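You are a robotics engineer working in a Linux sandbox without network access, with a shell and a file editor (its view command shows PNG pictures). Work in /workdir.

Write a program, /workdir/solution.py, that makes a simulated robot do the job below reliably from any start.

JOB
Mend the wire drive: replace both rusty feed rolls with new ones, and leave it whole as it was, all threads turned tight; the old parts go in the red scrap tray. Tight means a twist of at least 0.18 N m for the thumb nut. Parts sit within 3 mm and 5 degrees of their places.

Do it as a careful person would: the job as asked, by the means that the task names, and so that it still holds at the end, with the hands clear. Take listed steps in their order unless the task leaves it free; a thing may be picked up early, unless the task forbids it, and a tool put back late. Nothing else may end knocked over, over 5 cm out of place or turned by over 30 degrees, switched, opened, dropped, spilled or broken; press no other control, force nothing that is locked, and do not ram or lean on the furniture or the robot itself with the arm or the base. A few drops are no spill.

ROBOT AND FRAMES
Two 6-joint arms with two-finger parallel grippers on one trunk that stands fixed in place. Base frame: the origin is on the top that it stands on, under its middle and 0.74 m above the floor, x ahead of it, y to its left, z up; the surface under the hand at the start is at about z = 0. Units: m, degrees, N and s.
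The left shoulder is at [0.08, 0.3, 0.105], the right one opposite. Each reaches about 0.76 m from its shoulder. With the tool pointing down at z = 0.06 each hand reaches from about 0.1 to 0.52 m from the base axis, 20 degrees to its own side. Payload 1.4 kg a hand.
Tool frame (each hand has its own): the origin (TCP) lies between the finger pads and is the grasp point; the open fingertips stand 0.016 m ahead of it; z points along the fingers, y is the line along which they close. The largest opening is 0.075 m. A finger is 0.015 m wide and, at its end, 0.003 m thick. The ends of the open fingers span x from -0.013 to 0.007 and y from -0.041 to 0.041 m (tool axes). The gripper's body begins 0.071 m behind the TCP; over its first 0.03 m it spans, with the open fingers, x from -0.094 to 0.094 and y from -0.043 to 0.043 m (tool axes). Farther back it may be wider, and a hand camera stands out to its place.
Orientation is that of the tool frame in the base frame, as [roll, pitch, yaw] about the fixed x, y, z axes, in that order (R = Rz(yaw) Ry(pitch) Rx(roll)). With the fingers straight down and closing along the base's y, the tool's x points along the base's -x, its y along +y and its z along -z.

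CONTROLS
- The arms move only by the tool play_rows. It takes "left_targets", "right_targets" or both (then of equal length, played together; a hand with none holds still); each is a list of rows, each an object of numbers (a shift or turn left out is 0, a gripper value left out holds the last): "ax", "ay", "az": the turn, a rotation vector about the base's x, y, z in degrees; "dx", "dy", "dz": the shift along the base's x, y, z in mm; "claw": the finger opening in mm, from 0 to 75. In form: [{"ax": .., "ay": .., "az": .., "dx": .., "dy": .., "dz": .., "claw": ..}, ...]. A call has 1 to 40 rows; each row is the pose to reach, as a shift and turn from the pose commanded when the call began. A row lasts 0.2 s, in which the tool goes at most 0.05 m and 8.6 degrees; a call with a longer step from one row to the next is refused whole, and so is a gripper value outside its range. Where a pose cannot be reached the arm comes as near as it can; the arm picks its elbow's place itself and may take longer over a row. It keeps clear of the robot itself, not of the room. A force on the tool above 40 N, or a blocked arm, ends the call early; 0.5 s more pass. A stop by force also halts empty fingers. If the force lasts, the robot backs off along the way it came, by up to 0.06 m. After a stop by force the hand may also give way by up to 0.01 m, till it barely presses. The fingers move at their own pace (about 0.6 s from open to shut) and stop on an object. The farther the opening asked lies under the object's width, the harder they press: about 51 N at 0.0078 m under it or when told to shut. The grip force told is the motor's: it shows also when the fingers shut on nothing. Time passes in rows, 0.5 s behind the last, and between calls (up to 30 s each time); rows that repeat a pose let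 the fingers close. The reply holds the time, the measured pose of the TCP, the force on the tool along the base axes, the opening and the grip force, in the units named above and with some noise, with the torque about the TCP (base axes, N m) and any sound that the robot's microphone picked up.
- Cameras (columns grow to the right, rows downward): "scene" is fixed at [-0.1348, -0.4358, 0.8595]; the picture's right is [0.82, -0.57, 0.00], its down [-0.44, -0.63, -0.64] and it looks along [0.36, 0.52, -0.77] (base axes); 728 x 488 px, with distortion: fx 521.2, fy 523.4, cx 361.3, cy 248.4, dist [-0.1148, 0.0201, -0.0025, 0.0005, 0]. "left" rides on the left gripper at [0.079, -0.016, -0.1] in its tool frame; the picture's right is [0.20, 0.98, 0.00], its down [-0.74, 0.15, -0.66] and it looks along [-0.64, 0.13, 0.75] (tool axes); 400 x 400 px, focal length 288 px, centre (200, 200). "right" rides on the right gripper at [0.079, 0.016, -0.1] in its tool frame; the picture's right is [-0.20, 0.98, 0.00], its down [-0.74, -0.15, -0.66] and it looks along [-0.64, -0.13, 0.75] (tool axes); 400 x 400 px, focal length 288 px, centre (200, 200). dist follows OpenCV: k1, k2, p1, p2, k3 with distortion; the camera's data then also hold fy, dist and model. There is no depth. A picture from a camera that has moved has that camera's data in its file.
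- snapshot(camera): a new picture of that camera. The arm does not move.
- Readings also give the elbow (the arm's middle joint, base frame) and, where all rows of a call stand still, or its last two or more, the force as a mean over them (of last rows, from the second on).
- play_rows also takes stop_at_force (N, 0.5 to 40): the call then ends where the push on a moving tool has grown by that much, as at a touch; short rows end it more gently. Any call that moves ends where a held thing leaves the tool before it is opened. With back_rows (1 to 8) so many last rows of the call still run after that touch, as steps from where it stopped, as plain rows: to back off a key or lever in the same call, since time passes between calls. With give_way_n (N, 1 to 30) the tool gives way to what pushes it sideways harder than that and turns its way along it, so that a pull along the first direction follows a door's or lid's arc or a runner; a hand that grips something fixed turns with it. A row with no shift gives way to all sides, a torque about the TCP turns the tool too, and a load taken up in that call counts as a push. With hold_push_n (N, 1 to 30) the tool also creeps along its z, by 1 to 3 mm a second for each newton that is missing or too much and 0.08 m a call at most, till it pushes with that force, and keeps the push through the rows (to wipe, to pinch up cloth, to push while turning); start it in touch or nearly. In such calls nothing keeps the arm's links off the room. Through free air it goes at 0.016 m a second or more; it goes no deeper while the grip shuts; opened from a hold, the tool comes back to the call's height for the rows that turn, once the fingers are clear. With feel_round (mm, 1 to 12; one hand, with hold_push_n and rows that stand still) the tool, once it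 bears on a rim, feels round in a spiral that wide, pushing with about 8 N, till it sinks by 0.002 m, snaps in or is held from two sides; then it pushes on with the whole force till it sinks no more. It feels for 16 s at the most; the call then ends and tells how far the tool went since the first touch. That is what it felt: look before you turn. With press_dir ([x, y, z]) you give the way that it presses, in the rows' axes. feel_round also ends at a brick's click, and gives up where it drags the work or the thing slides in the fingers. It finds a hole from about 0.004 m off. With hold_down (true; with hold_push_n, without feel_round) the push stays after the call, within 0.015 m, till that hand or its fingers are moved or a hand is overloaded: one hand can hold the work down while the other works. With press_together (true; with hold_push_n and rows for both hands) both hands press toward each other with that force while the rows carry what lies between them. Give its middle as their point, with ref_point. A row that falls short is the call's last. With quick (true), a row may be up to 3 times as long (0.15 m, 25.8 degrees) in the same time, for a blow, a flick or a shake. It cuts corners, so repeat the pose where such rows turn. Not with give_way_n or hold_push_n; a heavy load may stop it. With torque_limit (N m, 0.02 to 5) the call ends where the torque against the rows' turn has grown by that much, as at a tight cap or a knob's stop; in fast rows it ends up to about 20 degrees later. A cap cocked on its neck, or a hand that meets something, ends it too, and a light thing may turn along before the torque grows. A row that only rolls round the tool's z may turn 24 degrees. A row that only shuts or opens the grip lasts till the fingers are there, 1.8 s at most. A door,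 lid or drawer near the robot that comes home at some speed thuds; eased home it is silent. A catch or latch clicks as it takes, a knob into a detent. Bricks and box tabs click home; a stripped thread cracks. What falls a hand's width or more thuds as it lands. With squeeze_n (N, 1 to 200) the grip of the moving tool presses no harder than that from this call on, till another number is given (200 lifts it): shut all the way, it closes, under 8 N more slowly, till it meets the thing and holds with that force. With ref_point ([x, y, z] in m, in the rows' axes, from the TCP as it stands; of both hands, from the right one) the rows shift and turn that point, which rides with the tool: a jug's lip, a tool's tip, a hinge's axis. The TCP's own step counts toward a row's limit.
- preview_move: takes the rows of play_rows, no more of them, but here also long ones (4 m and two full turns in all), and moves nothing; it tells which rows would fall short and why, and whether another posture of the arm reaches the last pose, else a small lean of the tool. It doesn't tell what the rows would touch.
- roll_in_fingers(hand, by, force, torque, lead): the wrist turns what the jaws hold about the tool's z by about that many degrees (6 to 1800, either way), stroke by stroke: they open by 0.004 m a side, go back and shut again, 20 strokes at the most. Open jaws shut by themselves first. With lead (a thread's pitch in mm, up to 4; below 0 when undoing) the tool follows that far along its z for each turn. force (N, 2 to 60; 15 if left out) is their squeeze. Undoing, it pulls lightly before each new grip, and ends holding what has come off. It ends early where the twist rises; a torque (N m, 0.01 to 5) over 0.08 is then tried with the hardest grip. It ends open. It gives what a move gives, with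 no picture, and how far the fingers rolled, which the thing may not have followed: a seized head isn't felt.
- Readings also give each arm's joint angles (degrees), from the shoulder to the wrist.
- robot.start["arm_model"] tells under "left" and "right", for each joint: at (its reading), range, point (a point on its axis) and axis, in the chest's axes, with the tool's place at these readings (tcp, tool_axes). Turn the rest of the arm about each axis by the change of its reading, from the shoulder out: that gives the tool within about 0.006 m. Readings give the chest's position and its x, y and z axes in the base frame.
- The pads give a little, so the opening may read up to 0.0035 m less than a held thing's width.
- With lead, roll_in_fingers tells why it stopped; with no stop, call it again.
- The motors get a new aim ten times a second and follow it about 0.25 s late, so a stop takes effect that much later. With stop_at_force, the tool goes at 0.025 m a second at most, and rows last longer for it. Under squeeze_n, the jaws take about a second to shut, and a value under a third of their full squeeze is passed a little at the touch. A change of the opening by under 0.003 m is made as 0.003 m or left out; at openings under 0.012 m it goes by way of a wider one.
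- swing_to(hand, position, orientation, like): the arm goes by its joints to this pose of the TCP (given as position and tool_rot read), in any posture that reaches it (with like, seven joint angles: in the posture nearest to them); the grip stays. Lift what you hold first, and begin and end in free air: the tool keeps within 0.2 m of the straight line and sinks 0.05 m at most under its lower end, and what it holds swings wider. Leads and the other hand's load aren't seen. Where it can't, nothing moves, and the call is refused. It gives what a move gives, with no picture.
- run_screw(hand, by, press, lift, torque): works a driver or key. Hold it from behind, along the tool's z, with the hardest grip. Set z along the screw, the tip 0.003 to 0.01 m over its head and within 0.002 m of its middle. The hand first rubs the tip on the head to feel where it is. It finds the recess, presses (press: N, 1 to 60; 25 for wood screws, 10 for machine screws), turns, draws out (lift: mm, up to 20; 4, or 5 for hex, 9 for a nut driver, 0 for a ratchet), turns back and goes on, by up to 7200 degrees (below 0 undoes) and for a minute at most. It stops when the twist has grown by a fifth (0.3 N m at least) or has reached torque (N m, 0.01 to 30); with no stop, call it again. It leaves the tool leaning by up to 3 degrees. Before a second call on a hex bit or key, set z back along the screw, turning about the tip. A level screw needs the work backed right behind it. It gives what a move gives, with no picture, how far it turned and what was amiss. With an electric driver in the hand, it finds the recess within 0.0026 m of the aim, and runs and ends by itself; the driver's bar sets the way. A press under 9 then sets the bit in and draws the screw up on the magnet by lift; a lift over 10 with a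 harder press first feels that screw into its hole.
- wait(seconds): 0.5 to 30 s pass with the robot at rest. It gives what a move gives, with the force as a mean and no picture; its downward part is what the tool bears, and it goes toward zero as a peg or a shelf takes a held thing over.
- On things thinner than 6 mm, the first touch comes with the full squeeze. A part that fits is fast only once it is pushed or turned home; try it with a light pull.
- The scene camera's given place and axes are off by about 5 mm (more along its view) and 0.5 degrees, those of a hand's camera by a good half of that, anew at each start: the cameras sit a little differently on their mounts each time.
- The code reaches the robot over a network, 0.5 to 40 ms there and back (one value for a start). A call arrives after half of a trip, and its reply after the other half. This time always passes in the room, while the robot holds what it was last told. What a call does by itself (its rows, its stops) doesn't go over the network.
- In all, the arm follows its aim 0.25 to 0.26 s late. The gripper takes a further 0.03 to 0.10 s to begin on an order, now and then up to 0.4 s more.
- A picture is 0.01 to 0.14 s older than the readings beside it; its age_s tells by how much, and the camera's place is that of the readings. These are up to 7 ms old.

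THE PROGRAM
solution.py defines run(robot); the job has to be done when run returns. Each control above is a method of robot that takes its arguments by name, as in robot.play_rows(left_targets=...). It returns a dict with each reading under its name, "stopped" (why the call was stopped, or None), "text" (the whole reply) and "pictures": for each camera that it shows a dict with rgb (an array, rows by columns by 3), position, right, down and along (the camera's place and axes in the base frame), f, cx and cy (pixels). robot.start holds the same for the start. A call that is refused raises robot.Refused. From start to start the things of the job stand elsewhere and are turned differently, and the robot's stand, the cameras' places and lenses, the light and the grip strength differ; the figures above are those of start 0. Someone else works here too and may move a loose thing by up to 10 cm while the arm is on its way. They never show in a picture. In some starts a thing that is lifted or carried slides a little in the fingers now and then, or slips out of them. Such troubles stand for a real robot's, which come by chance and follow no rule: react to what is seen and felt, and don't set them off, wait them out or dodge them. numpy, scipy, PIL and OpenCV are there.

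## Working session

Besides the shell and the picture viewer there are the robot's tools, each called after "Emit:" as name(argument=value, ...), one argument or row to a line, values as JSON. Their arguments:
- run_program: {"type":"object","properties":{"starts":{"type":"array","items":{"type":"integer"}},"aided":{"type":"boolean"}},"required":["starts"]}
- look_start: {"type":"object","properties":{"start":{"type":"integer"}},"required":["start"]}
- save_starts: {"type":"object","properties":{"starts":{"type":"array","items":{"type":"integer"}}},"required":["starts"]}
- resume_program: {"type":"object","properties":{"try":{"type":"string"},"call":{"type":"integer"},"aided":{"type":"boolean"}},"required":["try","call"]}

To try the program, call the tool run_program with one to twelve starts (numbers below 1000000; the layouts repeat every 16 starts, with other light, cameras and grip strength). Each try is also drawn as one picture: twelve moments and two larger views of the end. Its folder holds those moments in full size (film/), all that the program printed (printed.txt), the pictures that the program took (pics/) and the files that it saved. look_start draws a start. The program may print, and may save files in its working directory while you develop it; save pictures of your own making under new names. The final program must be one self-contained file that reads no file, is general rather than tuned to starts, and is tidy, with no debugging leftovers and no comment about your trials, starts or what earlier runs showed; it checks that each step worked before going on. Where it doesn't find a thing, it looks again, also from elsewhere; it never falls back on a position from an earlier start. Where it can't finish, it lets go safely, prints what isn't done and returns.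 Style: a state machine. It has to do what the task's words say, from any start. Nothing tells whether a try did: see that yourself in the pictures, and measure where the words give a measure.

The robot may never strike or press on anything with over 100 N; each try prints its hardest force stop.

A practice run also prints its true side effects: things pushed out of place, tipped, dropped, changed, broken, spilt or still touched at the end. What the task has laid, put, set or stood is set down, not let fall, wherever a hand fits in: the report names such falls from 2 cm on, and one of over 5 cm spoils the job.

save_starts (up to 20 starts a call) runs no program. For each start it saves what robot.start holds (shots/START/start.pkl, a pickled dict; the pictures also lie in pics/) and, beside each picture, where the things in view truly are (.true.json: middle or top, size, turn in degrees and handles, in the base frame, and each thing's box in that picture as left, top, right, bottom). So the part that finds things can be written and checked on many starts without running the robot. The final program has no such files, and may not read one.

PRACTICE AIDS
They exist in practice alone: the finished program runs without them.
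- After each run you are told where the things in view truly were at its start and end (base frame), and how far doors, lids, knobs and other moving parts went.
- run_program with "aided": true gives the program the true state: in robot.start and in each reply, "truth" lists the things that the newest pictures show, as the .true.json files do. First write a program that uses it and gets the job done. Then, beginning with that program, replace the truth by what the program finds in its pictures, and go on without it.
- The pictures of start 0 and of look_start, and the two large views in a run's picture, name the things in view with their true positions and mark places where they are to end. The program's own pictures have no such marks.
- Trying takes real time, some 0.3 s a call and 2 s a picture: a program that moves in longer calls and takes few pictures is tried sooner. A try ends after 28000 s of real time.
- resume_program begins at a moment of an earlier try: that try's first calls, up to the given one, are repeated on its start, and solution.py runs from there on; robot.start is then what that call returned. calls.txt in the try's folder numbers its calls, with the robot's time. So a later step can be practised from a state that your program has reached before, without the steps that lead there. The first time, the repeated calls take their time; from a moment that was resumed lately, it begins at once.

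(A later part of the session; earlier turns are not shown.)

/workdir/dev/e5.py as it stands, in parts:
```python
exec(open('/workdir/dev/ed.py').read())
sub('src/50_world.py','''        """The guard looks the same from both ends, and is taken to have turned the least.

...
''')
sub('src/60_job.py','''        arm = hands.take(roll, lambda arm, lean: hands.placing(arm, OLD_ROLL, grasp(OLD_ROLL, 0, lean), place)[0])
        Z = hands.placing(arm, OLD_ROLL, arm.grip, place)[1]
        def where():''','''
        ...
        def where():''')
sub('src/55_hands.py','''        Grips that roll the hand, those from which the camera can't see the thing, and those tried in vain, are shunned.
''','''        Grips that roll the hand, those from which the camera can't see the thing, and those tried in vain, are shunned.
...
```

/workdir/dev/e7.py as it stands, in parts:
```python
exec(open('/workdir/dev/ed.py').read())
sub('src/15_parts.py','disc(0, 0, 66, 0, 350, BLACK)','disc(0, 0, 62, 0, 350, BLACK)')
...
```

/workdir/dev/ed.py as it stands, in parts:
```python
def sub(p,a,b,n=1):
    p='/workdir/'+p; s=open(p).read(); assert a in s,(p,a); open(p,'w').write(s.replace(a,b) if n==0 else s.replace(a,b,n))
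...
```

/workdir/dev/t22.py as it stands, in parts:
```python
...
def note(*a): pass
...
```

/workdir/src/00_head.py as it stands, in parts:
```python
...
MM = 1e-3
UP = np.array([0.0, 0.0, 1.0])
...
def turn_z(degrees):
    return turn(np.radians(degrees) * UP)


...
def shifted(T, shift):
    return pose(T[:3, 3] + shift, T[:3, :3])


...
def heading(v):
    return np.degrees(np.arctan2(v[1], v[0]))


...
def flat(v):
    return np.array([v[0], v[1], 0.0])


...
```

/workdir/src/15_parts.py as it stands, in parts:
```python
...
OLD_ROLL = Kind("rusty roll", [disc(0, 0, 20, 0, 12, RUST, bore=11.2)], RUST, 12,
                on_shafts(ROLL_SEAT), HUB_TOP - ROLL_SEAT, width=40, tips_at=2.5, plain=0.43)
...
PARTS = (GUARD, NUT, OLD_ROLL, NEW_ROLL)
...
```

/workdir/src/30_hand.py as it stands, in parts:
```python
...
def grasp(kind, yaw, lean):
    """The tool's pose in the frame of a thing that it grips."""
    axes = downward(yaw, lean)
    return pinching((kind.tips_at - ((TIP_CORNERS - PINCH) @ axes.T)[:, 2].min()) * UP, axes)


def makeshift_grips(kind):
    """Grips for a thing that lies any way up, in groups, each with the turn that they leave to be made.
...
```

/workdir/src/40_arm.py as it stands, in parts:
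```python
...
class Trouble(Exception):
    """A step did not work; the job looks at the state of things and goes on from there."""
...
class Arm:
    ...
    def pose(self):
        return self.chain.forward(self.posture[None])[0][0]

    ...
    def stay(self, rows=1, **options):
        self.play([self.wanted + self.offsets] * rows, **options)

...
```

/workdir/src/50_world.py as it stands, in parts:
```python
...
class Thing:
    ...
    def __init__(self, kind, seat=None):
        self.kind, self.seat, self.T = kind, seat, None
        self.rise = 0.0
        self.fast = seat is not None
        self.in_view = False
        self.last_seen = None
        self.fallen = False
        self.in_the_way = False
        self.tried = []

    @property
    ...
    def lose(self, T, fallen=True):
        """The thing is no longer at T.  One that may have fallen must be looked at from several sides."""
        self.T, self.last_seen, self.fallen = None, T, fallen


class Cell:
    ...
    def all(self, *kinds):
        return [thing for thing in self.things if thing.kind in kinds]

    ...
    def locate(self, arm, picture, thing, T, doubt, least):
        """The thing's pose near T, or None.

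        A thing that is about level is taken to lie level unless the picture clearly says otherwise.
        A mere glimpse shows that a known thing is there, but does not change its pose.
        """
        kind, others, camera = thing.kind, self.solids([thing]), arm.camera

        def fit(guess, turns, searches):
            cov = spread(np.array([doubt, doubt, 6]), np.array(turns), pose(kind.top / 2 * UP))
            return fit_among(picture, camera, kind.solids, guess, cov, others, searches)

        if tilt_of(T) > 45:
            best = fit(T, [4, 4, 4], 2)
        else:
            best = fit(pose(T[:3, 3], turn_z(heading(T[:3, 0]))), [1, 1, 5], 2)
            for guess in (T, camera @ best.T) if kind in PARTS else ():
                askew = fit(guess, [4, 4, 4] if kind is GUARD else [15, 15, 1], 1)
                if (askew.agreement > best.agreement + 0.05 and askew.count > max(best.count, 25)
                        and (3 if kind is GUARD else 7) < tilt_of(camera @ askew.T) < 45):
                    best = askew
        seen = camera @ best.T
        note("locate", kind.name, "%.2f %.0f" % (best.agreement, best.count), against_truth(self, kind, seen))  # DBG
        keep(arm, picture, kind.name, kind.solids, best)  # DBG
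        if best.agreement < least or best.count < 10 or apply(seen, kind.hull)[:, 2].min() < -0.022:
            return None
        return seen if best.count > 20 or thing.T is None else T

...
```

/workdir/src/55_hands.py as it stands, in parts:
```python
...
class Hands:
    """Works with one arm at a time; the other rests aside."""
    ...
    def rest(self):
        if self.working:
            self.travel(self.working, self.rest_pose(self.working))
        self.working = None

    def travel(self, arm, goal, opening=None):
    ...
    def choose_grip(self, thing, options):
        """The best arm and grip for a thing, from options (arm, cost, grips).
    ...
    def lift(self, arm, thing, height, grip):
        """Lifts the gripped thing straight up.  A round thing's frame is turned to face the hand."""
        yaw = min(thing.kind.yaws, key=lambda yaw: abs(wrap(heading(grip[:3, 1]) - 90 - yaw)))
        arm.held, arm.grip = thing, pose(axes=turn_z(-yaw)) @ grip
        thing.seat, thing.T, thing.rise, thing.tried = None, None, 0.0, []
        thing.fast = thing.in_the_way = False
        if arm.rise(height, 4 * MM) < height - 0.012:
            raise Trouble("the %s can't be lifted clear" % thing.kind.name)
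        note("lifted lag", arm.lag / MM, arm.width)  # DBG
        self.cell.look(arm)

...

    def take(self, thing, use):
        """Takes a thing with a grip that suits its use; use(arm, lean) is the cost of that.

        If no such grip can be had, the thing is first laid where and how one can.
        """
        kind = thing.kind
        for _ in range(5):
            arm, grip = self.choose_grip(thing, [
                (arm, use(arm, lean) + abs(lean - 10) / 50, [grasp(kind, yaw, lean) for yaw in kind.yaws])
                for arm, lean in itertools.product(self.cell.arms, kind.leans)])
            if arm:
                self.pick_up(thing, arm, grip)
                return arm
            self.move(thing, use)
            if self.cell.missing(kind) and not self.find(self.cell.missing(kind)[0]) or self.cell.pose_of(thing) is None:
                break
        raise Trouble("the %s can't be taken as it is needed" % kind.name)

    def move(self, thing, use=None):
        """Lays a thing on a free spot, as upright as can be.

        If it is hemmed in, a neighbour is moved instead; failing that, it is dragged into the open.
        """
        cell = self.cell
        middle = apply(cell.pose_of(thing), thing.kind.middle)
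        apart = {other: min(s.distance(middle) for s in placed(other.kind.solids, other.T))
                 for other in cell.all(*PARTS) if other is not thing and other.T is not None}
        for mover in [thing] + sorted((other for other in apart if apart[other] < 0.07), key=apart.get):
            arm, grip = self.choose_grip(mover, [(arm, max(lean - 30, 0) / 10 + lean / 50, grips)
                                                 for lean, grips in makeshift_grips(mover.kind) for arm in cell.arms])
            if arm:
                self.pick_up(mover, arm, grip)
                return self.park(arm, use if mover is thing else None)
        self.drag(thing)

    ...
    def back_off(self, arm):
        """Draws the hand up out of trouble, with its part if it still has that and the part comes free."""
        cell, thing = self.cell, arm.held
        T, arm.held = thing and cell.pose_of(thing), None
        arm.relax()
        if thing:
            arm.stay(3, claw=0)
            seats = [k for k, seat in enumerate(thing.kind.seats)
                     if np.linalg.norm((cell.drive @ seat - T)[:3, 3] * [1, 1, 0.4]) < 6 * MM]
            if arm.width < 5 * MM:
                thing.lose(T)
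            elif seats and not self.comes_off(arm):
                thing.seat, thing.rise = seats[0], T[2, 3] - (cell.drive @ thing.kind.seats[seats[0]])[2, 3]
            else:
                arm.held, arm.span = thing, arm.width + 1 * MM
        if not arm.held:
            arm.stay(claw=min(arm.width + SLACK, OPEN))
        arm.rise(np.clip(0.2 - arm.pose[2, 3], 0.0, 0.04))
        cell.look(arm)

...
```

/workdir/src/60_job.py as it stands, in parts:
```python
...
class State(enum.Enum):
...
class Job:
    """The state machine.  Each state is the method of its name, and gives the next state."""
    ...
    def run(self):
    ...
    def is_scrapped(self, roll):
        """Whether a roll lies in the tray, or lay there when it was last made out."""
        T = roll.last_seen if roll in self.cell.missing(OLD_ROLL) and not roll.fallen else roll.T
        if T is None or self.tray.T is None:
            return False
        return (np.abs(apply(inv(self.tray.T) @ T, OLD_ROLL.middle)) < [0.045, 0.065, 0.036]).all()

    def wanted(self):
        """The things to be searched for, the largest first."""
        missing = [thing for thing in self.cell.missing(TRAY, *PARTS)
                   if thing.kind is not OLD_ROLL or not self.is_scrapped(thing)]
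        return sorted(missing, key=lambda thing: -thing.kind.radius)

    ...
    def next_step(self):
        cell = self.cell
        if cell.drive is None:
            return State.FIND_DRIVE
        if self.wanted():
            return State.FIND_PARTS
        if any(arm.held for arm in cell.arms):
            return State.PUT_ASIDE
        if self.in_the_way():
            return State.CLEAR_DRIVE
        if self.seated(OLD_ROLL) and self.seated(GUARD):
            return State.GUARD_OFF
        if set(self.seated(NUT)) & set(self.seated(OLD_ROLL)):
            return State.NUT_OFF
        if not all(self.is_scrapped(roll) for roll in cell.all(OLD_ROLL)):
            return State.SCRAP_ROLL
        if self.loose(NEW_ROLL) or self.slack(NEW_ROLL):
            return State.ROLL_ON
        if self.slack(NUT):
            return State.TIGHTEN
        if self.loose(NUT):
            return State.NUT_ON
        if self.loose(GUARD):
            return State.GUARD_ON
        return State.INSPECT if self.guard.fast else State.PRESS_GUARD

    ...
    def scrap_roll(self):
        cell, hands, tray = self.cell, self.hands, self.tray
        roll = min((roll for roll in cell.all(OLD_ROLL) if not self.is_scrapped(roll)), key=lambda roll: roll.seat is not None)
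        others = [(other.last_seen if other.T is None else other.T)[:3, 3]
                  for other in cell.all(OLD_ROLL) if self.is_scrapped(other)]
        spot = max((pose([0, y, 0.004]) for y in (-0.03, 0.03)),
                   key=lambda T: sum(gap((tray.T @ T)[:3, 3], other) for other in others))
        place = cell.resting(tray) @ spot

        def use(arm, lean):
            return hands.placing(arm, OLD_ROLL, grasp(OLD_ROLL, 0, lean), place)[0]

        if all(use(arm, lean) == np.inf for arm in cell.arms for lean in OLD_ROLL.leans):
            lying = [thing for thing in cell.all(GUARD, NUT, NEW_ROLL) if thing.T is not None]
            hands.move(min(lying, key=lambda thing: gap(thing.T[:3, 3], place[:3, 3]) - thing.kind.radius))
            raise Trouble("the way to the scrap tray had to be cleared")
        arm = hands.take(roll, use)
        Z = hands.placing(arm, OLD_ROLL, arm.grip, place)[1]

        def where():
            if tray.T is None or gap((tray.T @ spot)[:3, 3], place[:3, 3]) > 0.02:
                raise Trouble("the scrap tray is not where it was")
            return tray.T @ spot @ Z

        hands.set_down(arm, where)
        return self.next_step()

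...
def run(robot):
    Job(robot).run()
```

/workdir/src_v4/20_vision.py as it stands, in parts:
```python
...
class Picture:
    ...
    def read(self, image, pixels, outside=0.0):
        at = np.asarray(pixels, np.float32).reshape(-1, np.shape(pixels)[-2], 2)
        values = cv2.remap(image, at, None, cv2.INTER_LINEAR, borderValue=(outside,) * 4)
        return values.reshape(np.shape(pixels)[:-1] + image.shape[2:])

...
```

```bash
cd /workdir; cat src/40_arm.py
```

```text
# ---------------------------------------------------------------------------
# The arms
# ---------------------------------------------------------------------------

class Trouble(Exception):
    """A step did not work; the job looks at the state of things and goes on from there."""


class FellShort(Trouble):
    """An arm did not go all the way: a joint is at its end, or it would meet the robot itself."""


class Chain:
    """An arm's kinematics, for many postures at once.  The elbow is kept from stretching out."""

    STRAIGHTEST = np.radians(34)

    def __init__(self, model, chest):
        self.used = [i for i, (low, high) in enumerate(model["range"]) if high > low]
        self.home = np.radians(model["at"])[self.used]
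        self.limits = np.radians(model["range"])[self.used].T
        self.limits[0, 2] = max(self.limits[0, 2], self.STRAIGHTEST)
        self.points = apply(chest, np.array(model["point"])[self.used])
        self.axes = unit(np.array(model["axis"])[self.used]) @ chest[:3, :3].T
        self.tool = chest @ pose(model["tcp"], Rotation.from_matrix(np.transpose(model["tool_axes"])).as_matrix())

    def forward(self, postures):
        """The tool poses, and for each joint the motion that it gives to the base's origin."""
        T = np.tile(np.eye(4), (len(postures), 1, 1))
        twists = np.zeros((len(postures), 6, len(self.used)))
        for i, (point, axis) in enumerate(zip(self.points, self.axes)):
            twists[:, 3:, i] = T[:, :3, :3] @ axis
            twists[:, :3, i] = np.cross(T[:, :3, :3] @ point + T[:, :3, 3], twists[:, 3:, i])
            step = np.tile(np.eye(4), (len(postures), 1, 1))
            step[:, :3, :3] = turn(np.outer(postures[:, i] - self.home[i], axis))
            step[:, :3, 3] = point - step[:, :3, :3] @ point
            T = T @ step
        return T @ self.tool, twists

    def solve(self, goals, seed, limits):
        """The postures nearest to the goals, place before direction, and by how much they miss (m)."""
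        postures = np.clip(np.broadcast_to(seed, (len(goals), len(self.used))), *limits)
        for weight in [0.2] * 14 + [0.02] * 8:
            T, twists = self.forward(postures)
            error = np.c_[goals[:, :3, 3] - T[:, :3, 3],
                          weight * rotvec(goals[:, :3, :3] @ T[:, :3, :3].transpose(0, 2, 1))]
            miss = np.linalg.norm(error * ([1] * 3 + [0.1 / weight] * 3), axis=1)
            if miss.max() < 1e-5:
                break
            J = np.concatenate([twists[:, :3] + np.cross(twists[:, 3:], T[:, :3, 3:], axis=1),
                                weight * twists[:, 3:]], axis=1)
            pull = np.einsum("nij,ni->nj", J, error)
            stuck = (postures <= limits[0]) & (pull < 0) | (postures >= limits[1]) & (pull > 0)
            J = J * ~stuck[:, None]
            step = np.linalg.solve(J.transpose(0, 2, 1) @ J + (0.02 * weight) ** 2 * np.eye(J.shape[2]),
                                   (pull * ~stuck)[..., None])[..., 0]
            step /= np.maximum(1, np.abs(step).max(1, keepdims=True) / 0.5)
            postures = np.clip(postures + step, *limits)
        return postures, miss


def between(a, b, shift_step, turn_step=7.0):
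    """The poses after a, up to b, on the straight way."""
    shift, spin = b[:3, 3] - a[:3, 3], rotvec(b[:3, :3] @ a[:3, :3].T)
    n = int(max(1, np.ceil(np.linalg.norm(shift) / shift_step), np.ceil(np.degrees(np.linalg.norm(spin)) / turn_step)))
    return [pose(a[:3, 3] + k / n * shift, turn(k / n * spin) @ a[:3, :3]) for k in range(1, n + 1)]


class Arm:
    """One arm.  Its poses are true ones: the motors' readings with the joints' errors taken out."""

    def __init__(self, robot, side):
        start = robot.start
        self.robot, self.side = robot, side
        self.model = start["arm_model"][side]
        self.chest = pose(start["chest position"], np.transpose(start["chest axes"]))
        self.drawn = Chain(self.model, self.chest)
        self.calibrate(np.zeros(6), np.zeros(3))
        self.mount = nominal_mount(side)
        self.held, self.grip, self.span = None, None, 0.0
        self.sees_drive = False
        self.heard = set()
        self.take_in(start)
        self.forget_aim()

    def calibrate(self, offsets, foot_shift):
        self.offsets = offsets
        self.chain = Chain(self.model, shifted(self.chest, foot_shift))
        self.foot = flat(self.chain.points[0])

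    def take_in(self, reply):
        self.reply = reply
        rpy = reply[self.side + "_tool_rot"]
        self.reading = pose(reply[self.side + "_position"], Rotation.from_euler("xyz", rpy, degrees=True).as_matrix())
        told = np.radians(reply[self.side + "_joint angles"])[self.chain.used]
        self.joints = self.drawn.solve(self.reading[None], told, [told - 0.1, told + 0.1])[0][0]
        self.width = reply[self.side + "_width"]
        self.force, self.torque = np.array(reply[self.side + "_contact_force"]), np.array(reply[self.side + "_torque"])
        for line in reply["text"].splitlines():
            if line.startswith("heard"):
                self.heard.update(re.findall("[a-z]+", line))

    def forget_aim(self):
        self.aim, self.wanted, self.trim = self.reading, self.joints, np.zeros(6)

    @property
    def posture(self):
        return self.joints + self.offsets

    @property
    def pose(self):
        return self.chain.forward(self.posture[None])[0][0]

    @property
    def goal(self):
        """Where the tool was last sent."""
        return self.chain.forward((self.wanted + self.offsets)[None])[0][0]

    @property
    def lag(self):
        return self.pose[:3, 3] - self.goal[:3, 3]

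    @property
    def camera(self):
        return self.pose @ self.mount

    @property
    def grips(self):
        """Whether the fingers stand as far apart as the thing that they are to hold is wide."""
        return self.span - 5 * MM < self.width < self.span + 3 * MM

    def solve(self, goals, seed=None, spare=1.0):
        limits = self.chain.limits + self.offsets + np.radians([[spare], [-spare]])
        return self.chain.solve(np.asarray(goals), self.wanted + self.offsets if seed is None else seed, limits)

    def play(self, postures, claw=None, **options):
        """Moves through the postures, with the fingers going to the opening claw.  Only a torque_limit may stop it."""
        wanted = np.asarray(postures) - self.offsets
        aims = [pose(T[:3, 3] + self.trim[:3], turn(self.trim[3:]) @ T[:3, :3]) for T in self.drawn.forward(wanted)[0]]
        steps = [T for a, b in zip([self.aim] + aims, aims) for T in between(a, b, 0.048, 24 if "quick" in options else 8.4)]
        for first in range(0, len(steps), 40):
            rows = []
            for T in steps[first:first + 40]:
                move = np.r_[(T[:3, 3] - self.aim[:3, 3]) / MM, np.degrees(rotvec(T[:3, :3] @ self.aim[:3, :3].T))]
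                rows.append(dict(zip(("dx", "dy", "dz", "ax", "ay", "az"), move.tolist())))
                if claw is not None:
                    rows[-1]["claw"] = float(claw / MM)
            self.take_in(self.robot.play_rows(**{self.side + "_targets": rows}, **options))
            self.aim = T
            if self.reply["stopped"]:
                self.forget_aim()
                if "torque_limit" in options and "torque" in self.reply["stopped"]:
                    return
                raise Trouble(self.reply["stopped"])
            if "out of reach" in self.reply["text"]:
                self.forget_aim()
                raise FellShort("the %s hand fell short on its way" % self.side)
        self.wanted = wanted[-1]
        if self.held and not self.grips:
            raise Trouble("the %s has slipped from the fingers" % self.held.kind.name)

    def go(self, postures, claw=None):
        """Moves along a way.  Where the arm falls short, it goes a little way back."""
        try:
            self.play(postures, claw)
        except FellShort:
            gone = np.abs(postures - self.posture).max(1).argmin()
            self.play(postures[max(gone - 2, 0)::-1][:3])
            raise

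    def follow(self, goals, seeds=None, **options):
        """Moves through tool poses.  At the end of its reach the tool leans, but it keeps to their places."""
        postures = self.solve(goals, seeds)[0]
        reached = self.chain.forward(postures)[0]
        jumps = np.abs(np.diff(postures, axis=0, prepend=[self.wanted + self.offsets]))
        if np.abs(reached - goals)[:, :3, 3].max() > 4 * MM or jumps.max() > np.radians(30):
            raise Trouble("the %s arm can't follow that way" % self.side)
        self.play(postures, **options)

    def line(self, goal, step=0.02, **options):
        self.follow(between(self.goal, goal, step), **options)

    def shift(self, shift, step=0.01, **options):
        self.line(shifted(self.goal, shift), step, **options)

    def rise(self, height, step=0.01):
        """Goes up by that height, or as far as the arm reaches.  Gives the height gained."""
        start = self.goal
        goals = np.array(between(start, shifted(start, height * UP), step))
        postures = self.solve(goals, spare=2.0)[0]
        reached = np.abs(self.chain.forward(postures)[0] - goals)[:, :3, 3].max(1) < 4 * MM
        with contextlib.suppress(FellShort):
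            self.play([self.wanted + self.offsets, *postures[np.logical_and.accumulate(reached)]])
        return self.goal[2, 3] - start[2, 3]

    def upright(self, point, yaw):
        """The tool's pose with the fingers straight down at a point; yaw counts from the line from the foot."""
        return pose(point, downward(heading(point - self.foot) + yaw)) @ pose(-PINCH)

    def yaw_of(self, T):
        return wrap(heading(-T[:3, 0]) - heading(apply(T, PINCH) - self.foot))

    def twist(self, yaw, lead=0.0, step=15.0, **options):
        """Turns the upright tool about its fingertips to that yaw, following a thread of that lead."""
        point, first = apply(self.goal, PINCH), self.yaw_of(self.goal)
        yaws = np.linspace(first, yaw, int(abs(yaw - first) / step) + 2)[1:]
        goals = [self.upright(point + lead * (y - first) / 360 * UP, y) for y in yaws]
        self.follow(goals, self.chain.home, **options, **({"quick": True} if step > 8 else {}))

    def stay(self, rows=1, **options):
        self.play([self.wanted + self.offsets] * rows, **options)

    def relax(self):
        """Takes the aim back to where the tool is, so that it no longer presses."""
        self.play([self.posture])

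    def correct(self, level, upright):
        """Aims beyond the goal by what the soft joints lack.  False if that is within the given bounds."""
        error = np.r_[-self.lag, rotvec(self.goal[:3, :3] @ self.pose[:3, :3].T)]
        error[2] *= abs(error[2]) > upright
        if not error[2] and max(np.linalg.norm(error[:2]), 0.05 * np.linalg.norm(error[3:])) < level:
            return False
        most = np.r_[[12 * MM] * 3, np.radians([3] * 3)]
        self.trim = np.clip(self.trim + 0.8 * error, -most, most)
        return True

    def steady(self, level, upright=2 * MM, tries=5):
        for _ in range(tries):
            if not self.correct(level, upright):
                return
            self.stay()

    def picture(self):
        picture = Picture(self.robot.snapshot(camera=self.side)["pictures"][self.side])
        mask_gripper(picture, self.mount, self.width)
        return picture


class Calibration:
    """A Kalman filter for the drive's pose and for each arm's errors.

    An arm's errors are those of its joints, with a lasting part and a part that
    fades as the arm moves on, and a shift of its foot.
    """

    LASTING = np.radians([1.0, 2.0, 2.0, 3.5, 2.5, 2.5])
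    FADING = np.radians([0.15, 0.2, 0.25, 0.35, 0.3, 0.3])
    FOOT = np.array([12.0, 8.0, 4.0]) * MM

    def __init__(self, arms):
        self.arms = arms
        self.drive = None
        self.errors = np.zeros((len(arms), 15))
        self.cov = np.diag(np.r_[np.zeros(6), np.tile(np.r_[self.LASTING, self.FADING, self.FOOT], len(arms))] ** 2)
        self.last = [arm.joints for arm in arms]

    def suppose(self, drive, cov):
        self.drive = drive
        self.cov[:6], self.cov[:, :6] = 0, 0
        self.cov[:6, :6] = cov

    def fade(self, arm):
        k = self.arms.index(arm)
        fading = np.arange(6) + 15 * k + 12
        keep = 0.98 * np.exp(-np.linalg.norm(arm.joints - self.last[k]) / np.radians(80))
        self.last[k] = arm.joints
        self.errors[k, 6:12] *= keep
        self.cov[fading] *= keep
        self.cov[:, fading] *= keep
        self.cov[fading, fading] += (1 - keep ** 2) * self.FADING ** 2
        self.hand_out()

    def expect(self, arm, drive):
        """The drive's pose in the arm's camera, its covariance, and how it hangs on the state."""
        first = 6 + 15 * self.arms.index(arm)
        twists = arm.chain.forward(arm.posture[None])[1][0]
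        H = np.zeros((6, len(self.cov)))
        H[:, :6] = np.eye(6)
        H[:, first:first + 15] = -twist_map(inv(drive)) @ np.c_[twists, twists, np.eye(6, 3)]
        return inv(arm.camera) @ drive, H @ self.cov @ H.T, H

    def learn(self, arm, fit):
        before = np.zeros(len(self.cov))
        for _ in range(3):
            guess, cov, H = self.expect(arm, self.drive)
            gain = self.cov @ H.T @ np.linalg.solve(np.eye(6) + fit.info @ cov, fit.info)
            change = gain @ (unsmall(inv(guess) @ fit.T) + H @ before)
            self.drive = self.drive @ small((change - before)[:6])
            self.errors += (change - before)[6:].reshape(self.errors.shape)
            before = change
            self.hand_out()
        self.cov = self.cov - gain @ H @ self.cov
        self.cov = (self.cov + self.cov.T) / 2

    def hand_out(self):
        for arm, errors in zip(self.arms, self.errors):
            arm.calibrate(errors[:6] + errors[6:12], errors[12:])
```

```bash
cd /workdir; python3 dev/pic.py 043_start168 3 420 373 379 381 386:rusty 391:scrap 399 2>&1 | tail -3
```

```text
(no output)
```

View /workdir/dev/m.png

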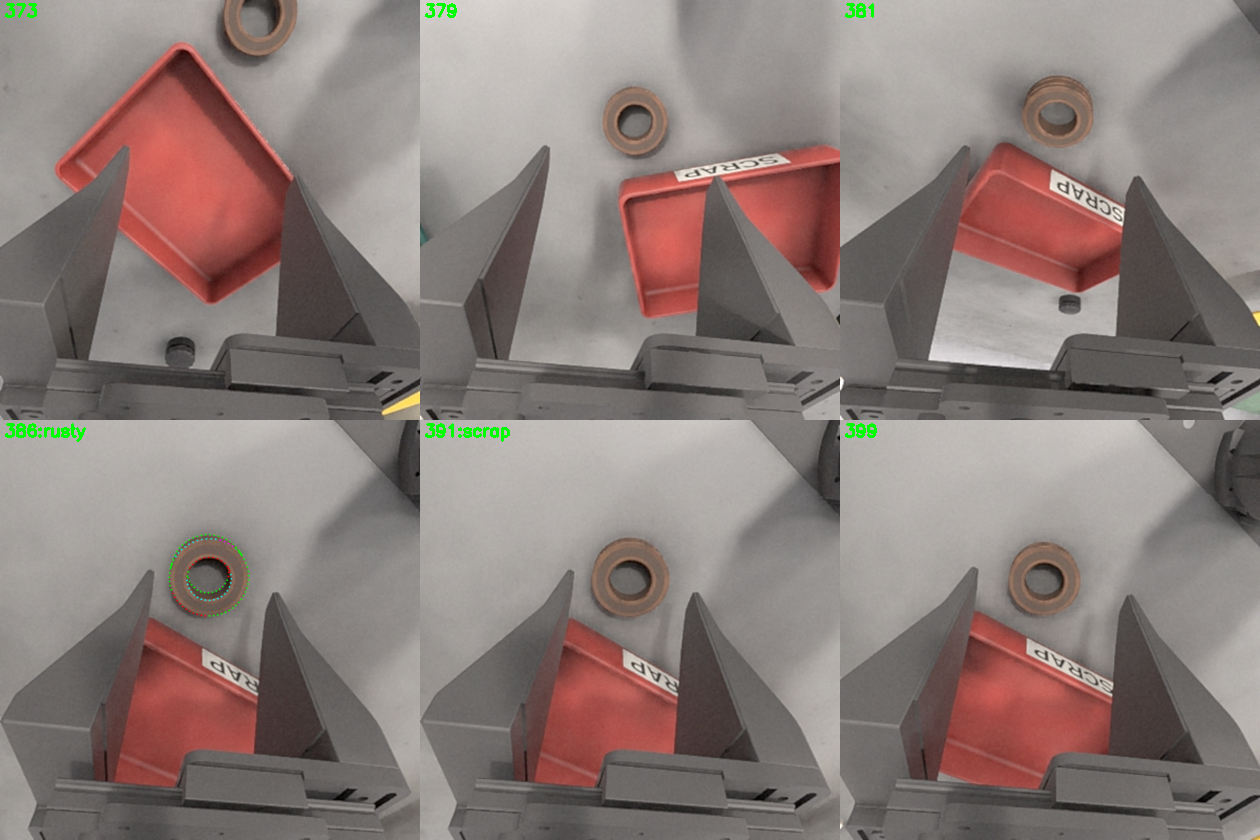

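```bash
cd /workdir; ls runs/043_start168; grep -l "rusty roll has slipped\|SCRAP_ROLL: stopped" runs/*/printed.txt | tr '\n' ' '; echo; ls dev/x*; cat dev/x7.py
```

```text
calls.txt
ck_319.pkl
ck_364.pkl
ck_369.pkl
ck_379.pkl
ck_395.pkl
ck_399.pkl
film
film.png
kept.pkl
moves.txt
notes.txt
pics
printed.txt
rows.pkl
solution.py
runs/025_start37/printed.txt runs/028_start105/printed.txt runs/029_start115/printed.txt runs/030_start129/printed.txt runs/030_start130/printed.txt runs/032_start164/printed.txt runs/032_start171/printed.txt runs/043_start168/printed.txt 
dev/x1.py
dev/x10.py
dev/x2.py
dev/x3.py
dev/x4.py
dev/x5.py
dev/x6.py
dev/x7.py
dev/x8.py
dev/x9.py
import sys
def experiment(job):
    st=job.robot.start
    natural=False
    rng=np.random.default_rng(int(abs(st['left_position'][0])*1e5+abs(st['right_position'][2])*1e7))
    left=[0 if natural or st['t']>0.5 else 3]; pending=[None]
    note('INJECT budget',left[0])
    _play,_lift=Arm.play,Hands.lift
    def lift(self,arm,thing,height,grip):
        pending[0]=None
        if left[0] and thing.kind is not NUT and rng.random()<0.45: pending[0]=('travel',rng.uniform(0.1,0.7))
        _lift(self,arm,thing,height,grip)
    def play(self,postures,claw=None,**options):
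        if SPY[0].last['t']>2000+st['t']: raise SystemError('time cap')
        if pending[0] and self.held and sys._getframe(1).f_code.co_name==pending[0][0]:
            mode,frac=pending[0]; pending[0]=None; left[0]-=1
            _play(self,postures[:max(1,int(frac*len(postures)))])
            held=self.held; note('INJECT',held.kind.name,mode,job.cell.pose_of(held)[:3,3]/MM)
            self.held=None; self.stay(claw=min(OPEN,self.width+0.012)); self.stay(claw=0); self.held=held
            raise Trouble('injected slip')
        _play(self,postures,claw,**options)
    Arm.play,Hands.lift=play,lift
    job.run()
```

```bash
cd /workdir; for r in 025_start37 028_start105 029_start115 030_start129 030_start130 032_start164 032_start171; do echo "== $r"; grep -h -A40 "TROUBLE SCRAP_ROLL stopped\|TROUBLE SCRAP_ROLL the rusty roll has" runs/$r/notes.txt | grep "TROUBLE\|recognise\|search\|STATE\|locate rusty" | head -9 | cut -c1-150; done
```

```text
== 025_start37
#315 TROUBLE SCRAP_ROLL stopped in row 7 (left hand): the held thing left the tool; the commanded pose is now the measured one
#315 STATE RECOVER t=632 cpu=54
#320 locate rusty roll 0.63 35 at [375.1  33.   10.3] tilt 0 err [10.1  1.   4.3] t0
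#320 STATE SCRAP_ROLL t=636 cpu=55
#322 locate rusty roll 0.64 57 at [371.3  32.5   3.1] tilt 0 err [ 6.3  0.5 -2.9] t0
#326 locate rusty roll 0.59 62 at [370.7  32.3   2.1] tilt 0 err [ 5.7  0.3 -3.9] t0
#345 locate rusty roll 0.60 63 at [372.6 233.2  10.6] tilt 1 err [3.6 2.2 0.6] t0
#345 STATE SCRAP_ROLL t=673 cpu=58
#354 TROUBLE SCRAP_ROLL the left arm can't follow that way
== 028_start105
#353 TROUBLE SCRAP_ROLL stopped in row 10 (left hand): the held thing left the tool; the commanded pose is now the measured one
#353 STATE RECOVER t=733 cpu=65
#358 STATE FIND_PARTS t=738 cpu=66
#360 search rusty roll [311.1  -8.4 114.1] 3 338
#368 recognise rusty roll 1.56 0.85 t1 h130 | 1.54 0.85 t179 h-50 at [310.4  -7.8  95.4] tilt 1
#368 STATE SCRAP_ROLL t=763 cpu=71
#371 locate rusty roll 0.69 59 at [310.3  -8.9  96.2] tilt 1
#379 locate rusty roll 0.69 67 at [310.1  -8.8  96.2] tilt 1
#395 locate rusty roll 0.71 71 at [372.7 231.6   8.3] tilt 0
== 029_start115
#327 TROUBLE SCRAP_ROLL stopped in row 6 (left hand): the held thing left the tool; the commanded pose is now the measured one
#327 STATE RECOVER t=588 cpu=66
#332 STATE FIND_PARTS t=592 cpu=67
#334 search rusty roll [319.7  -2.3  82.6] 1 330
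#342 recognise rusty roll 1.57 0.91 t27 h-137 | 1.55 0.91 t153 h43 at [333.2 -30.7  93.2] tilt 27
#342 STATE SCRAP_ROLL t=621 cpu=74
#344 locate rusty roll 0.51 35 at [332.3 -32.9  97.9] tilt 2
#349 locate rusty roll 0.57 53 at [330.4 -33.5  99.4] tilt 1
#353 TROUBLE SCRAP_ROLL the fingers did not get the rusty roll
== 030_start129
#389 TROUBLE SCRAP_ROLL stopped in row 8 (left hand): the held thing left the tool; the commanded pose is now the measured one
#389 STATE RECOVER t=575 cpu=37
#394 STATE FIND_PARTS t=580 cpu=38
#396 search rusty roll [310.  -10.2 113.6] 2 338
#404 recognise rusty roll 1.56 0.84 t0 h10 | 1.54 0.84 t180 h-170 at [309.6 -10.2  95. ] tilt 0
#404 STATE SCRAP_ROLL t=604 cpu=44
#407 locate rusty roll 0.67 57 at [309.1 -11.2  96.2] tilt 1
#414 locate rusty roll 0.65 59 at [309.1 -11.1  96.2] tilt 1
#418 locate rusty roll 0.63 57 at [309.  -11.3  96. ] tilt 1
== 030_start130
#288 TROUBLE SCRAP_ROLL stopped in row 4 (left hand): the held thing left the tool; the commanded pose is now the measured one
#288 STATE RECOVER t=578 cpu=51
#293 STATE FIND_PARTS t=582 cpu=51
#295 search rusty roll [219.8  85.3  96.2] 3 341
#303 recognise rusty roll 1.51 0.85 t26 h-162 | 1.49 0.85 t154 h18 at [205.4  76.9 104.9] tilt 26
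#303 STATE SCRAP_ROLL t=605 cpu=57
#305 locate rusty roll 0.64 46 at [206.6  76.6 104.9] tilt 33
#309 locate rusty roll 0.67 53 at [206.5  76.5 103.6] tilt 32
#329 locate rusty roll 0.50 48 at [273.1 383.2   7.4] tilt 0
== 032_start164
#325 TROUBLE SCRAP_ROLL stopped in row 7 (left hand): the arm was blocked (arm near the robot's body); the commanded pose is now the measured one
#325 STATE RECOVER t=585 cpu=69
#329 STATE FIND_PARTS t=588 cpu=69
#331 search rusty roll [123.  420.4   6. ] 2 342
#339 recognise rusty roll 1.54 0.89 t11 h-21 | 1.53 0.89 t169 h159 at [120.5 420.5  10.5] tilt 11 err [-7.5 -4.5  4.5] t180
#339 STATE SCRAP_ROLL t=608 cpu=72
#341 locate rusty roll 0.73 67 at [122.4 421.7   7.2] tilt 0 err [-5.6 -3.3  1.2] t180
#345 locate rusty roll 0.79 79 at [122.8 421.1   6.3] tilt 1 err [-5.2 -3.9  0.3] t180
#346 TROUBLE SCRAP_ROLL the left hand fell short on its way
== 032_start171
#545 TROUBLE SCRAP_ROLL stopped in row 9 (left hand): the held thing left the tool; the commanded pose is now the measured one
#545 STATE RECOVER t=920 cpu=124
#550 STATE FIND_PARTS t=925 cpu=125
#552 search rusty roll [399.6 540.    6. ] 3 344
#560 recognise rusty roll 1.47 0.87 t2 h-18 | 1.45 0.87 t178 h162 at [399.9 541.7   3.4] tilt 2 err [-2.1  0.7 -2.6] t0
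#560 STATE SCRAP_ROLL t=941 cpu=128
#562 locate rusty roll 0.70 67 at [400.5 539.6   4.9] tilt 0 err [-1.5 -1.4 -1.1] t0
#567 locate rusty roll 0.72 75 at [399.8 541.    4.6] tilt 0 err [-2.2 -0.  -1.4] t0
#572 locate rusty roll 0.71 75 at [400.  540.8   4.3] tilt 1 err [-2.  -0.2 -1.7] t0
```

```bash
cd /workdir; cat dev/mk.sh dev/dbg.py dev/x9.py dev/ev.sh | cut -c1-220; grep "STATE" runs/032_start170/notes.txt | head -30; ls runs/032_start170 | tr '\n' ' '
```

```text
#!/bin/bash
cd /workdir; cat src/[0-9]*.py dev/dbg.py ${1:+dev/$1.py} > solution.py; python3 -c "import ast;ast.parse(open('/workdir/solution.py').read())"
import pickle, os, time, glob, traceback
np.set_printoptions(precision=1,suppress=True,linewidth=200)
ROWS={}; KEPT=[]; SPY=[None]
def mmdeg(v): return np.array(v)*np.r_[[1e3]*3,[57.296]*3]
def note(*a):
    s='#%d '%SPY[0].n+' '.join(str(x) for x in a)
    with open('notes.txt','a') as f: f.write(s+'\n')
def keep(arm,picture,tag,solids,fit):
    KEPT.append(dict(n=SPY[0].n,side=arm.side,tag=tag,T=fit.T,info=fit.info,joints=arm.joints,ag=fit.agreement,count=fit.count,camera=arm.camera,mount=arm.mount,width=arm.width,held=arm.held and arm.held.kind.name,args=[
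FITS=[]
def plain(s): return (s.is_box,s.frame,s.size,s.material,s.weight)
NAMES={'guard':'roll guard','rusty roll':'rusty feed roll','new roll':'new feed roll','thumb nut':'thumb nut','scrap tray':'red scrap tray','peg board':'peg board'}
def against_truth(cell,kind,T):
    c=apply(T,[0,0,kind.hull[:,2].max()/2]); s='at %s tilt %.0f'%(c*1e3,angle_between(T[:3,2],UP))
    ts=[t for t in SPY[0].truth if t['name']==NAMES[kind.name] and 'centre' in t]
    if ts:
        t=min(ts,key=lambda t:gap(t['centre'],c)); s+=' err %s t%d'%((c-t['centre'])*1e3,t['tilt'])
    return s
def nut_truth(arm):
    if SPY[0].truth:
        arm.picture(); note('nut truth',[(t['centre'][2],t['yaw']) for t in SPY[0].truth if t['name']=='thumb nut' and gap(t['centre'],arm.pose[:3,3])<0.03],'yaw %.0f'%arm.yaw_of(arm.pose))
class Spy:
    def __init__(s,robot):
        s.r=robot; s.start=robot.start; s.Refused=robot.Refused; s.last=robot.start; s.n=0; s.truth=robot.start.get('truth',[]); SPY[0]=s
    def __getstate__(s): return {'n':s.n}
    def _c(s,name,**k):
        r=getattr(s.r,name)(**k); s.n+=1
        if name!='snapshot':
            s.last=r
            for side in ('left','right'):
                if side+'_targets' in k:
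                    rows=k[side+'_targets']
                    with open('moves.txt','a') as f: f.write('#%d %s %d rows to %s | p %s j %s w %.1f F %s M %s\n'%(s.n,side[0],len(rows),np.array(list(rows[-1].values())),np.array(r[side+'_position'])*1e3,np.delete(r[si
                    ROWS[s.n]=rows
            ex=[l for l in r['text'].split('\n') if l and not l.startswith(('left_','right_','chest','t:','truth')) and 'joints allow' not in l]
            ex=[e for e in ex if not e.startswith('stops so far')]
            if ex: note('TXT',[e[:200] for e in ex])
        if 'truth' in r: s.truth=r['truth']
        return r
    def play_rows(s,**k): return s._c('play_rows',**k)
    def snapshot(s,**k): return s._c('snapshot',**k)
    def wait(s,**k): return s._c('wait',**k)
KINDS={k.name:k for k in (GUARD,OLD_ROLL,NEW_ROLL,NUT,TRAY,BOARD)}
class Pk(pickle.Pickler):
    def persistent_id(s,o):
        if isinstance(o,Kind): return ('kind',o.name)
        if isinstance(o,Spy): return ('spy',)
        if isinstance(o,State): return ('state',o.name)
        if isinstance(o,type) and globals().get(o.__name__) is o: return ('class',o.__name__)
class Upk(pickle.Unpickler):
    def persistent_load(s,p): return {'kind':lambda:KINDS[p[1]],'spy':lambda:SPY[0],'state':lambda:State[p[1]],'class':lambda:globals()[p[1]]}[p[0]]()
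def checkpoint(job):
    note('STATE',job.state.name,'t=%.0f'%SPY[0].last['t'],'cpu=%.0f'%time.process_time())
    for a in job.cell.arms: a.reply={k:v for k,v in a.reply.items() if k!='pictures'}
    with open('ck_%d.pkl'%SPY[0].n,'wb') as f: Pk(f).dump((SPY[0].last['t'],SPY[0].n,job))
def restore(robot):
    best=None
    for f in glob.glob('/workdir/runs/*/ck_*.pkl'):
        try: t,n,job=Upk(open(f,'rb')).load()
        except Exception as e: continue
        a=job.hands.working or job.cell.arms[0]
        d=np.abs(np.array(a.reply[a.side+'_position'])-robot.start[a.side+'_position']).max()+abs(t-robot.start['t'])*1e-4
        if best is None or d<best[0]: best=(d,f,n,job)
    print('restored',best[:3]); robot.n=best[2]
    return best[3]
def run(robot):
    robot=Spy(robot)
    try:
        job=restore(robot) if robot.start['t']>0.5 else Job(robot)
        (globals().get('experiment') or Job.run)(job)
    except Exception: print(traceback.format_exc()[-1500:])
    finally: pickle.dump(KEPT,open('kept.pkl','wb')); pickle.dump(ROWS,open('rows.pkl','wb'))
def experiment(job):
    """Runs a few states only."""
    import os
    stop=[int(open('/workdir/dev/nstates.txt').read())]
    global checkpoint
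    ck0=checkpoint
    def checkpoint(j):
        ck0(j); stop[0]-=1
        if stop[0]<0: raise SystemError('enough')
    if not hasattr(job.cell,'overviewed'): job.cell.overviewed=[]
    job.run()
#!/bin/bash
# ev.sh RUN from to : main events
grep -h "STATE\|TROUBLE\|INJECT\|recognise [a-z ]* 1\.[1-9]\|recognise [a-z ]* 2\|grip for\|park" /workdir/runs/$1/notes.txt | grep -v "STATE RECOVER" | sed 's/STATE //g; s/ cpu=[0-9]*//g; s/  */ /g; s/\([0-9]\.[0-9]\)[0
#0 STATE PREPARE t=0 cpu=0
#0 STATE FIND_DRIVE t=0 cpu=1
#20 STATE FIND_PARTS t=56 cpu=12
#24 STATE FIND_PARTS t=69 cpu=13
#28 STATE GUARD_OFF t=78 cpu=14
#56 STATE NUT_OFF t=119 cpu=22
#139 STATE RECOVER t=251 cpu=30
#144 STATE FIND_PARTS t=255 cpu=30
#154 STATE NUT_OFF t=287 cpu=44
#244 STATE SCRAP_ROLL t=432 cpu=52
#261 STATE RECOVER t=462 cpu=57
#266 STATE FIND_PARTS t=466 cpu=58
#276 STATE SCRAP_ROLL t=487 cpu=63
#291 STATE RECOVER t=507 cpu=65
#296 STATE FIND_PARTS t=512 cpu=65
#306 STATE SCRAP_ROLL t=532 cpu=70
#324 STATE RECOVER t=557 cpu=74
#329 STATE FIND_PARTS t=561 cpu=74
#387 STATE SCRAP_ROLL t=779 cpu=108
#445 STATE ROLL_ON t=859 cpu=121
#496 STATE ROLL_ON t=922 cpu=131
#530 STATE NUT_ON t=962 cpu=137
#586 STATE TIGHTEN t=1026 cpu=149
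#657 STATE NUT_ON t=1135 cpu=153
#695 STATE TIGHTEN t=1180 cpu=157
#762 STATE GUARD_ON t=1284 cpu=160
#807 STATE PRESS_GUARD t=1334 cpu=165
#828 STATE INSPECT t=1355 cpu=168
#832 STATE REPORT t=1367 cpu=169
calls.txt ck_0.pkl ck_139.pkl ck_144.pkl ck_154.pkl ck_20.pkl ck_24.pkl ck_244.pkl ck_261.pkl ck_266.pkl ck_276.pkl ck_28.pkl ck_291.pkl ck_296.pkl ck_306.pkl ck_324.pkl ck_329.pkl ck_387.pkl ck_445.pkl ck_496.pkl ck_530.pkl ck_56.pkl ck_586.pkl ck_657.pkl ck_695.pkl ck_762.pkl ck_807.pkl ck_828.pkl ck_832.pkl film film.png kept.pkl moves.txt notes.txt pics printed.txt rows.pkl solution.py 
```

```bash
cd /workdir; python3 - <<'E'
exec(open('dev/ed.py').read())
sub('src/50_world.py','''            best = fit(pose(T[:3, 3], turn_z(heading(T[:3, 0]))), [1, 1, 5], 2)
''','''            best = fit(pose(T[:3, 3] if kind in PARTS else flat(T[:3, 3]), turn_z(heading(T[:3, 0]))), [1, 1, 5], 2)
''')
E
cat > dev/x11.py <<'E'
def experiment(job):
    if not hasattr(job.cell,'overviewed'): job.cell.overviewed=[]
    for t in job.cell.things:
        if not hasattr(t,'dropped'): t.dropped=False
    _sd=Hands.set_down
    def sd(self,arm,where):
        if arm.held.kind is not OLD_ROLL: return _sd(self,arm,where)
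        Hands.set_down=_sd
        self.travel(arm, shifted(where() @ arm.grip, 0.08*UP))
        held=arm.held; note('INJECT'); arm.held=None; arm.stay(claw=arm.width+0.012); arm.stay(claw=0); arm.held=held
        raise Trouble('injected slip')
    Hands.set_down=sd
    def stop(self): self.hands.rest(); return State.DONE
    Job.roll_on=stop
    job.run()
E
cat dev/ed.py; dev/mk.sh x11
```

```text
def sub(p,a,b,n=1):
    p='/workdir/'+p; s=open(p).read(); assert a in s,(p,a); open(p,'w').write(s.replace(a,b) if n==0 else s.replace(a,b,n))
def between(p,a,b,new):
    p='/workdir/'+p; s=open(p).read(); i=s.index(a); j=s.index(b,i+1) if b else len(s); open(p,'w').write(s[:i]+new+s[j:])
```

Emit:
resume_program(
  try="032_start170",
  call=387,
  aided=true,
)

```text
start 170: the program ran to its end; ended at 875 s after 56 calls; force stops 0; side effects: wd worn0 was dropped, not set down; picture: runs/044_start170/film.png
truly, at the start (base frame, m): new feed roll middle [0.183, -0.173, 0.006], turned -104.0 degrees; new feed roll middle [0.427, -0.313, 0.006], turned 27.0 degrees; roll guard middle [0.288, -0.1, 0.111], turned -90.0 degrees; scrap top [0.37, 0.2, 0.004], turned -90.0 degrees; red scrap tray middle [0.37, 0.2, 0.015], turned -90.0 degrees; peg board middle [0.3, -0.37, 0.01], turned -90.0 degrees; leaflet middle [0.617, -0.047, 0.133], turned -93.0 degrees
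truly, at the end (base frame, m): new feed roll middle [0.183, -0.173, 0.006], turned -104.0 degrees; new feed roll middle [0.427, -0.313, 0.006], turned 27.0 degrees; roll guard middle [0.235, -0.544, 0.033], turned -179.0 degrees; rusty feed roll middle [0.375, 0.225, 0.01], turned -141.0 degrees; rusty feed roll middle [0.373, 0.168, 0.01], turned -106.0 degrees; scrap top [0.37, 0.2, 0.004], turned -90.0 degrees; peg board middle [0.3, -0.37, 0.01], turned -90.0 degrees; red scrap tray middle [0.37, 0.2, 0.015], turned -90.0 degrees
restored (np.float64(0.00010000000000000286), '/workdir/runs/032_start170/ck_387.pkl', 387)
SCRAP_ROLL: injected slip
```

```bash
cd /workdir; python3 - <<'E'
exec(open('dev/ed.py').read())
sub('src/50_world.py','''        self.fallen = False
        self.in_the_way = False
''','''        self.fallen = False
        self.slipped = False
        self.in_the_way = False
''')
sub('src/55_hands.py','''        thing.fast = thing.in_the_way = False
''','''        thing.fast = thing.in_the_way = thing.slipped = False
''')
sub('src/55_hands.py','''            if arm.width < 5 * MM:
                thing.lose(T)
''','''            if arm.width < 5 * MM:
                thing.lose(T)
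                thing.slipped = True
''')
sub('src/55_hands.py','''    def take(self, thing, use):
        """Takes a thing with a grip that suits its use; use(arm, lean) is the cost of that.

        If no such grip can be had, the thing is first laid where and how one can.
        """
        kind = thing.kind
        for _ in range(5):
            arm, grip = self.choose_grip(thing, [
                (arm, use(arm, lean) + abs(lean - 10) / 50, [grasp(kind, yaw, lean) for yaw in kind.yaws])
                for arm, lean in itertools.product(self.cell.arms, kind.leans)])
''','''    def useful_grip(self, thing, use):
        """The best arm and grip for a thing, where use(arm, lean) is the cost of putting it to its use."""
        kind = thing.kind
        return self.choose_grip(thing, [
            (arm, use(arm, lean) + abs(lean - 10) / 50, [grasp(kind, yaw, lean) for yaw in kind.yaws])
            for arm, lean in itertools.product(self.cell.arms, kind.leans)])

    def makeshift_grip(self, thing):
        return self.choose_grip(thing, [(arm, max(lean - 30, 0) / 10 + lean / 50, grips)
                                        for lean, grips in makeshift_grips(thing.kind) for arm in self.cell.arms])

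    def take(self, thing, use):
        """Takes a thing with a grip that suits its use.  If need be, it is first laid where and how one can."""
        kind = thing.kind
        for _ in range(5):
            arm, grip = self.useful_grip(thing, use)
''')
sub('src/55_hands.py','''            arm, grip = self.choose_grip(mover, [(arm, max(lean - 30, 0) / 10 + lean / 50, grips)
                                                 for lean, grips in makeshift_grips(mover.kind) for arm in cell.arms])
''','''            arm, grip = self.makeshift_grip(mover)
''')
sub('src/60_job.py','''    def wanted(self):''','''    def to_scrap(self):
        """A roll that has only slipped into the tray is still to be laid there."""
        return [roll for roll in self.cell.all(OLD_ROLL) if not self.is_scrapped(roll) or roll.slipped and roll.T is not None]

    def wanted(self):''')
sub('src/60_job.py','''        if not all(self.is_scrapped(roll) for roll in cell.all(OLD_ROLL)):
''','''        if self.to_scrap():
''')
sub('src/60_job.py','''        roll = min((roll for roll in cell.all(OLD_ROLL) if not self.is_scrapped(roll)), key=lambda roll: roll.seat is not None)
        others = [(other.last_seen if other.T is None else other.T)[:3, 3]
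                  for other in cell.all(OLD_ROLL) if self.is_scrapped(other)]
''','''        roll = min(self.to_scrap(), key=lambda roll: roll.seat is not None)
        if self.is_scrapped(roll) and (len(roll.tried) > 1 or not hands.makeshift_grip(roll)[0]):
            print("a rusty roll that slipped into the tray is left as it lies")
            roll.slipped = False
            return self.next_step()
        others = [(other.last_seen if other.T is None else other.T)[:3, 3]
                  for other in cell.all(OLD_ROLL) if self.is_scrapped(other) and other is not roll]
''')
E
sed -i 's/dropped/slipped/g' dev/x11.py; sed -i "s/    job=restore(robot) if/    job=restore(robot) if/" dev/dbg.py; dev/mk.sh x11
```

```text
(no output)
```

Emit:
resume_program(
  try="032_start170",
  call=387,
  aided=true,
)

```text
start 170: the program ran to its end; ended at 879 s after 58 calls; force stops 0; side effects: wd worn0 was dropped, not set down; picture: runs/045_start170/film.png
truly, at the start (base frame, m): new feed roll middle [0.183, -0.173, 0.006], turned -104.0 degrees; new feed roll middle [0.427, -0.313, 0.006], turned 27.0 degrees; roll guard middle [0.288, -0.1, 0.111], turned -90.0 degrees; scrap top [0.37, 0.2, 0.004], turned -90.0 degrees; red scrap tray middle [0.37, 0.2, 0.015], turned -90.0 degrees; peg board middle [0.3, -0.37, 0.01], turned -90.0 degrees; leaflet middle [0.617, -0.047, 0.133], turned -93.0 degrees
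truly, at the end (base frame, m): new feed roll middle [0.183, -0.173, 0.006], turned -104.0 degrees; new feed roll middle [0.427, -0.313, 0.006], turned 27.0 degrees; roll guard middle [0.235, -0.544, 0.033], turned -179.0 degrees; rusty feed roll middle [0.375, 0.225, 0.01], turned -141.0 degrees; rusty feed roll middle [0.372, 0.17, 0.01], turned 123.0 degrees; scrap top [0.37, 0.2, 0.004], turned -90.0 degrees; peg board middle [0.3, -0.37, 0.01], turned -90.0 degrees; red scrap tray middle [0.37, 0.2, 0.015], turned -90.0 degrees
restored (np.float64(0.00020000000000000573), '/workdir/runs/044_start170/ck_387.pkl', 387)
SCRAP_ROLL: injected slip
```

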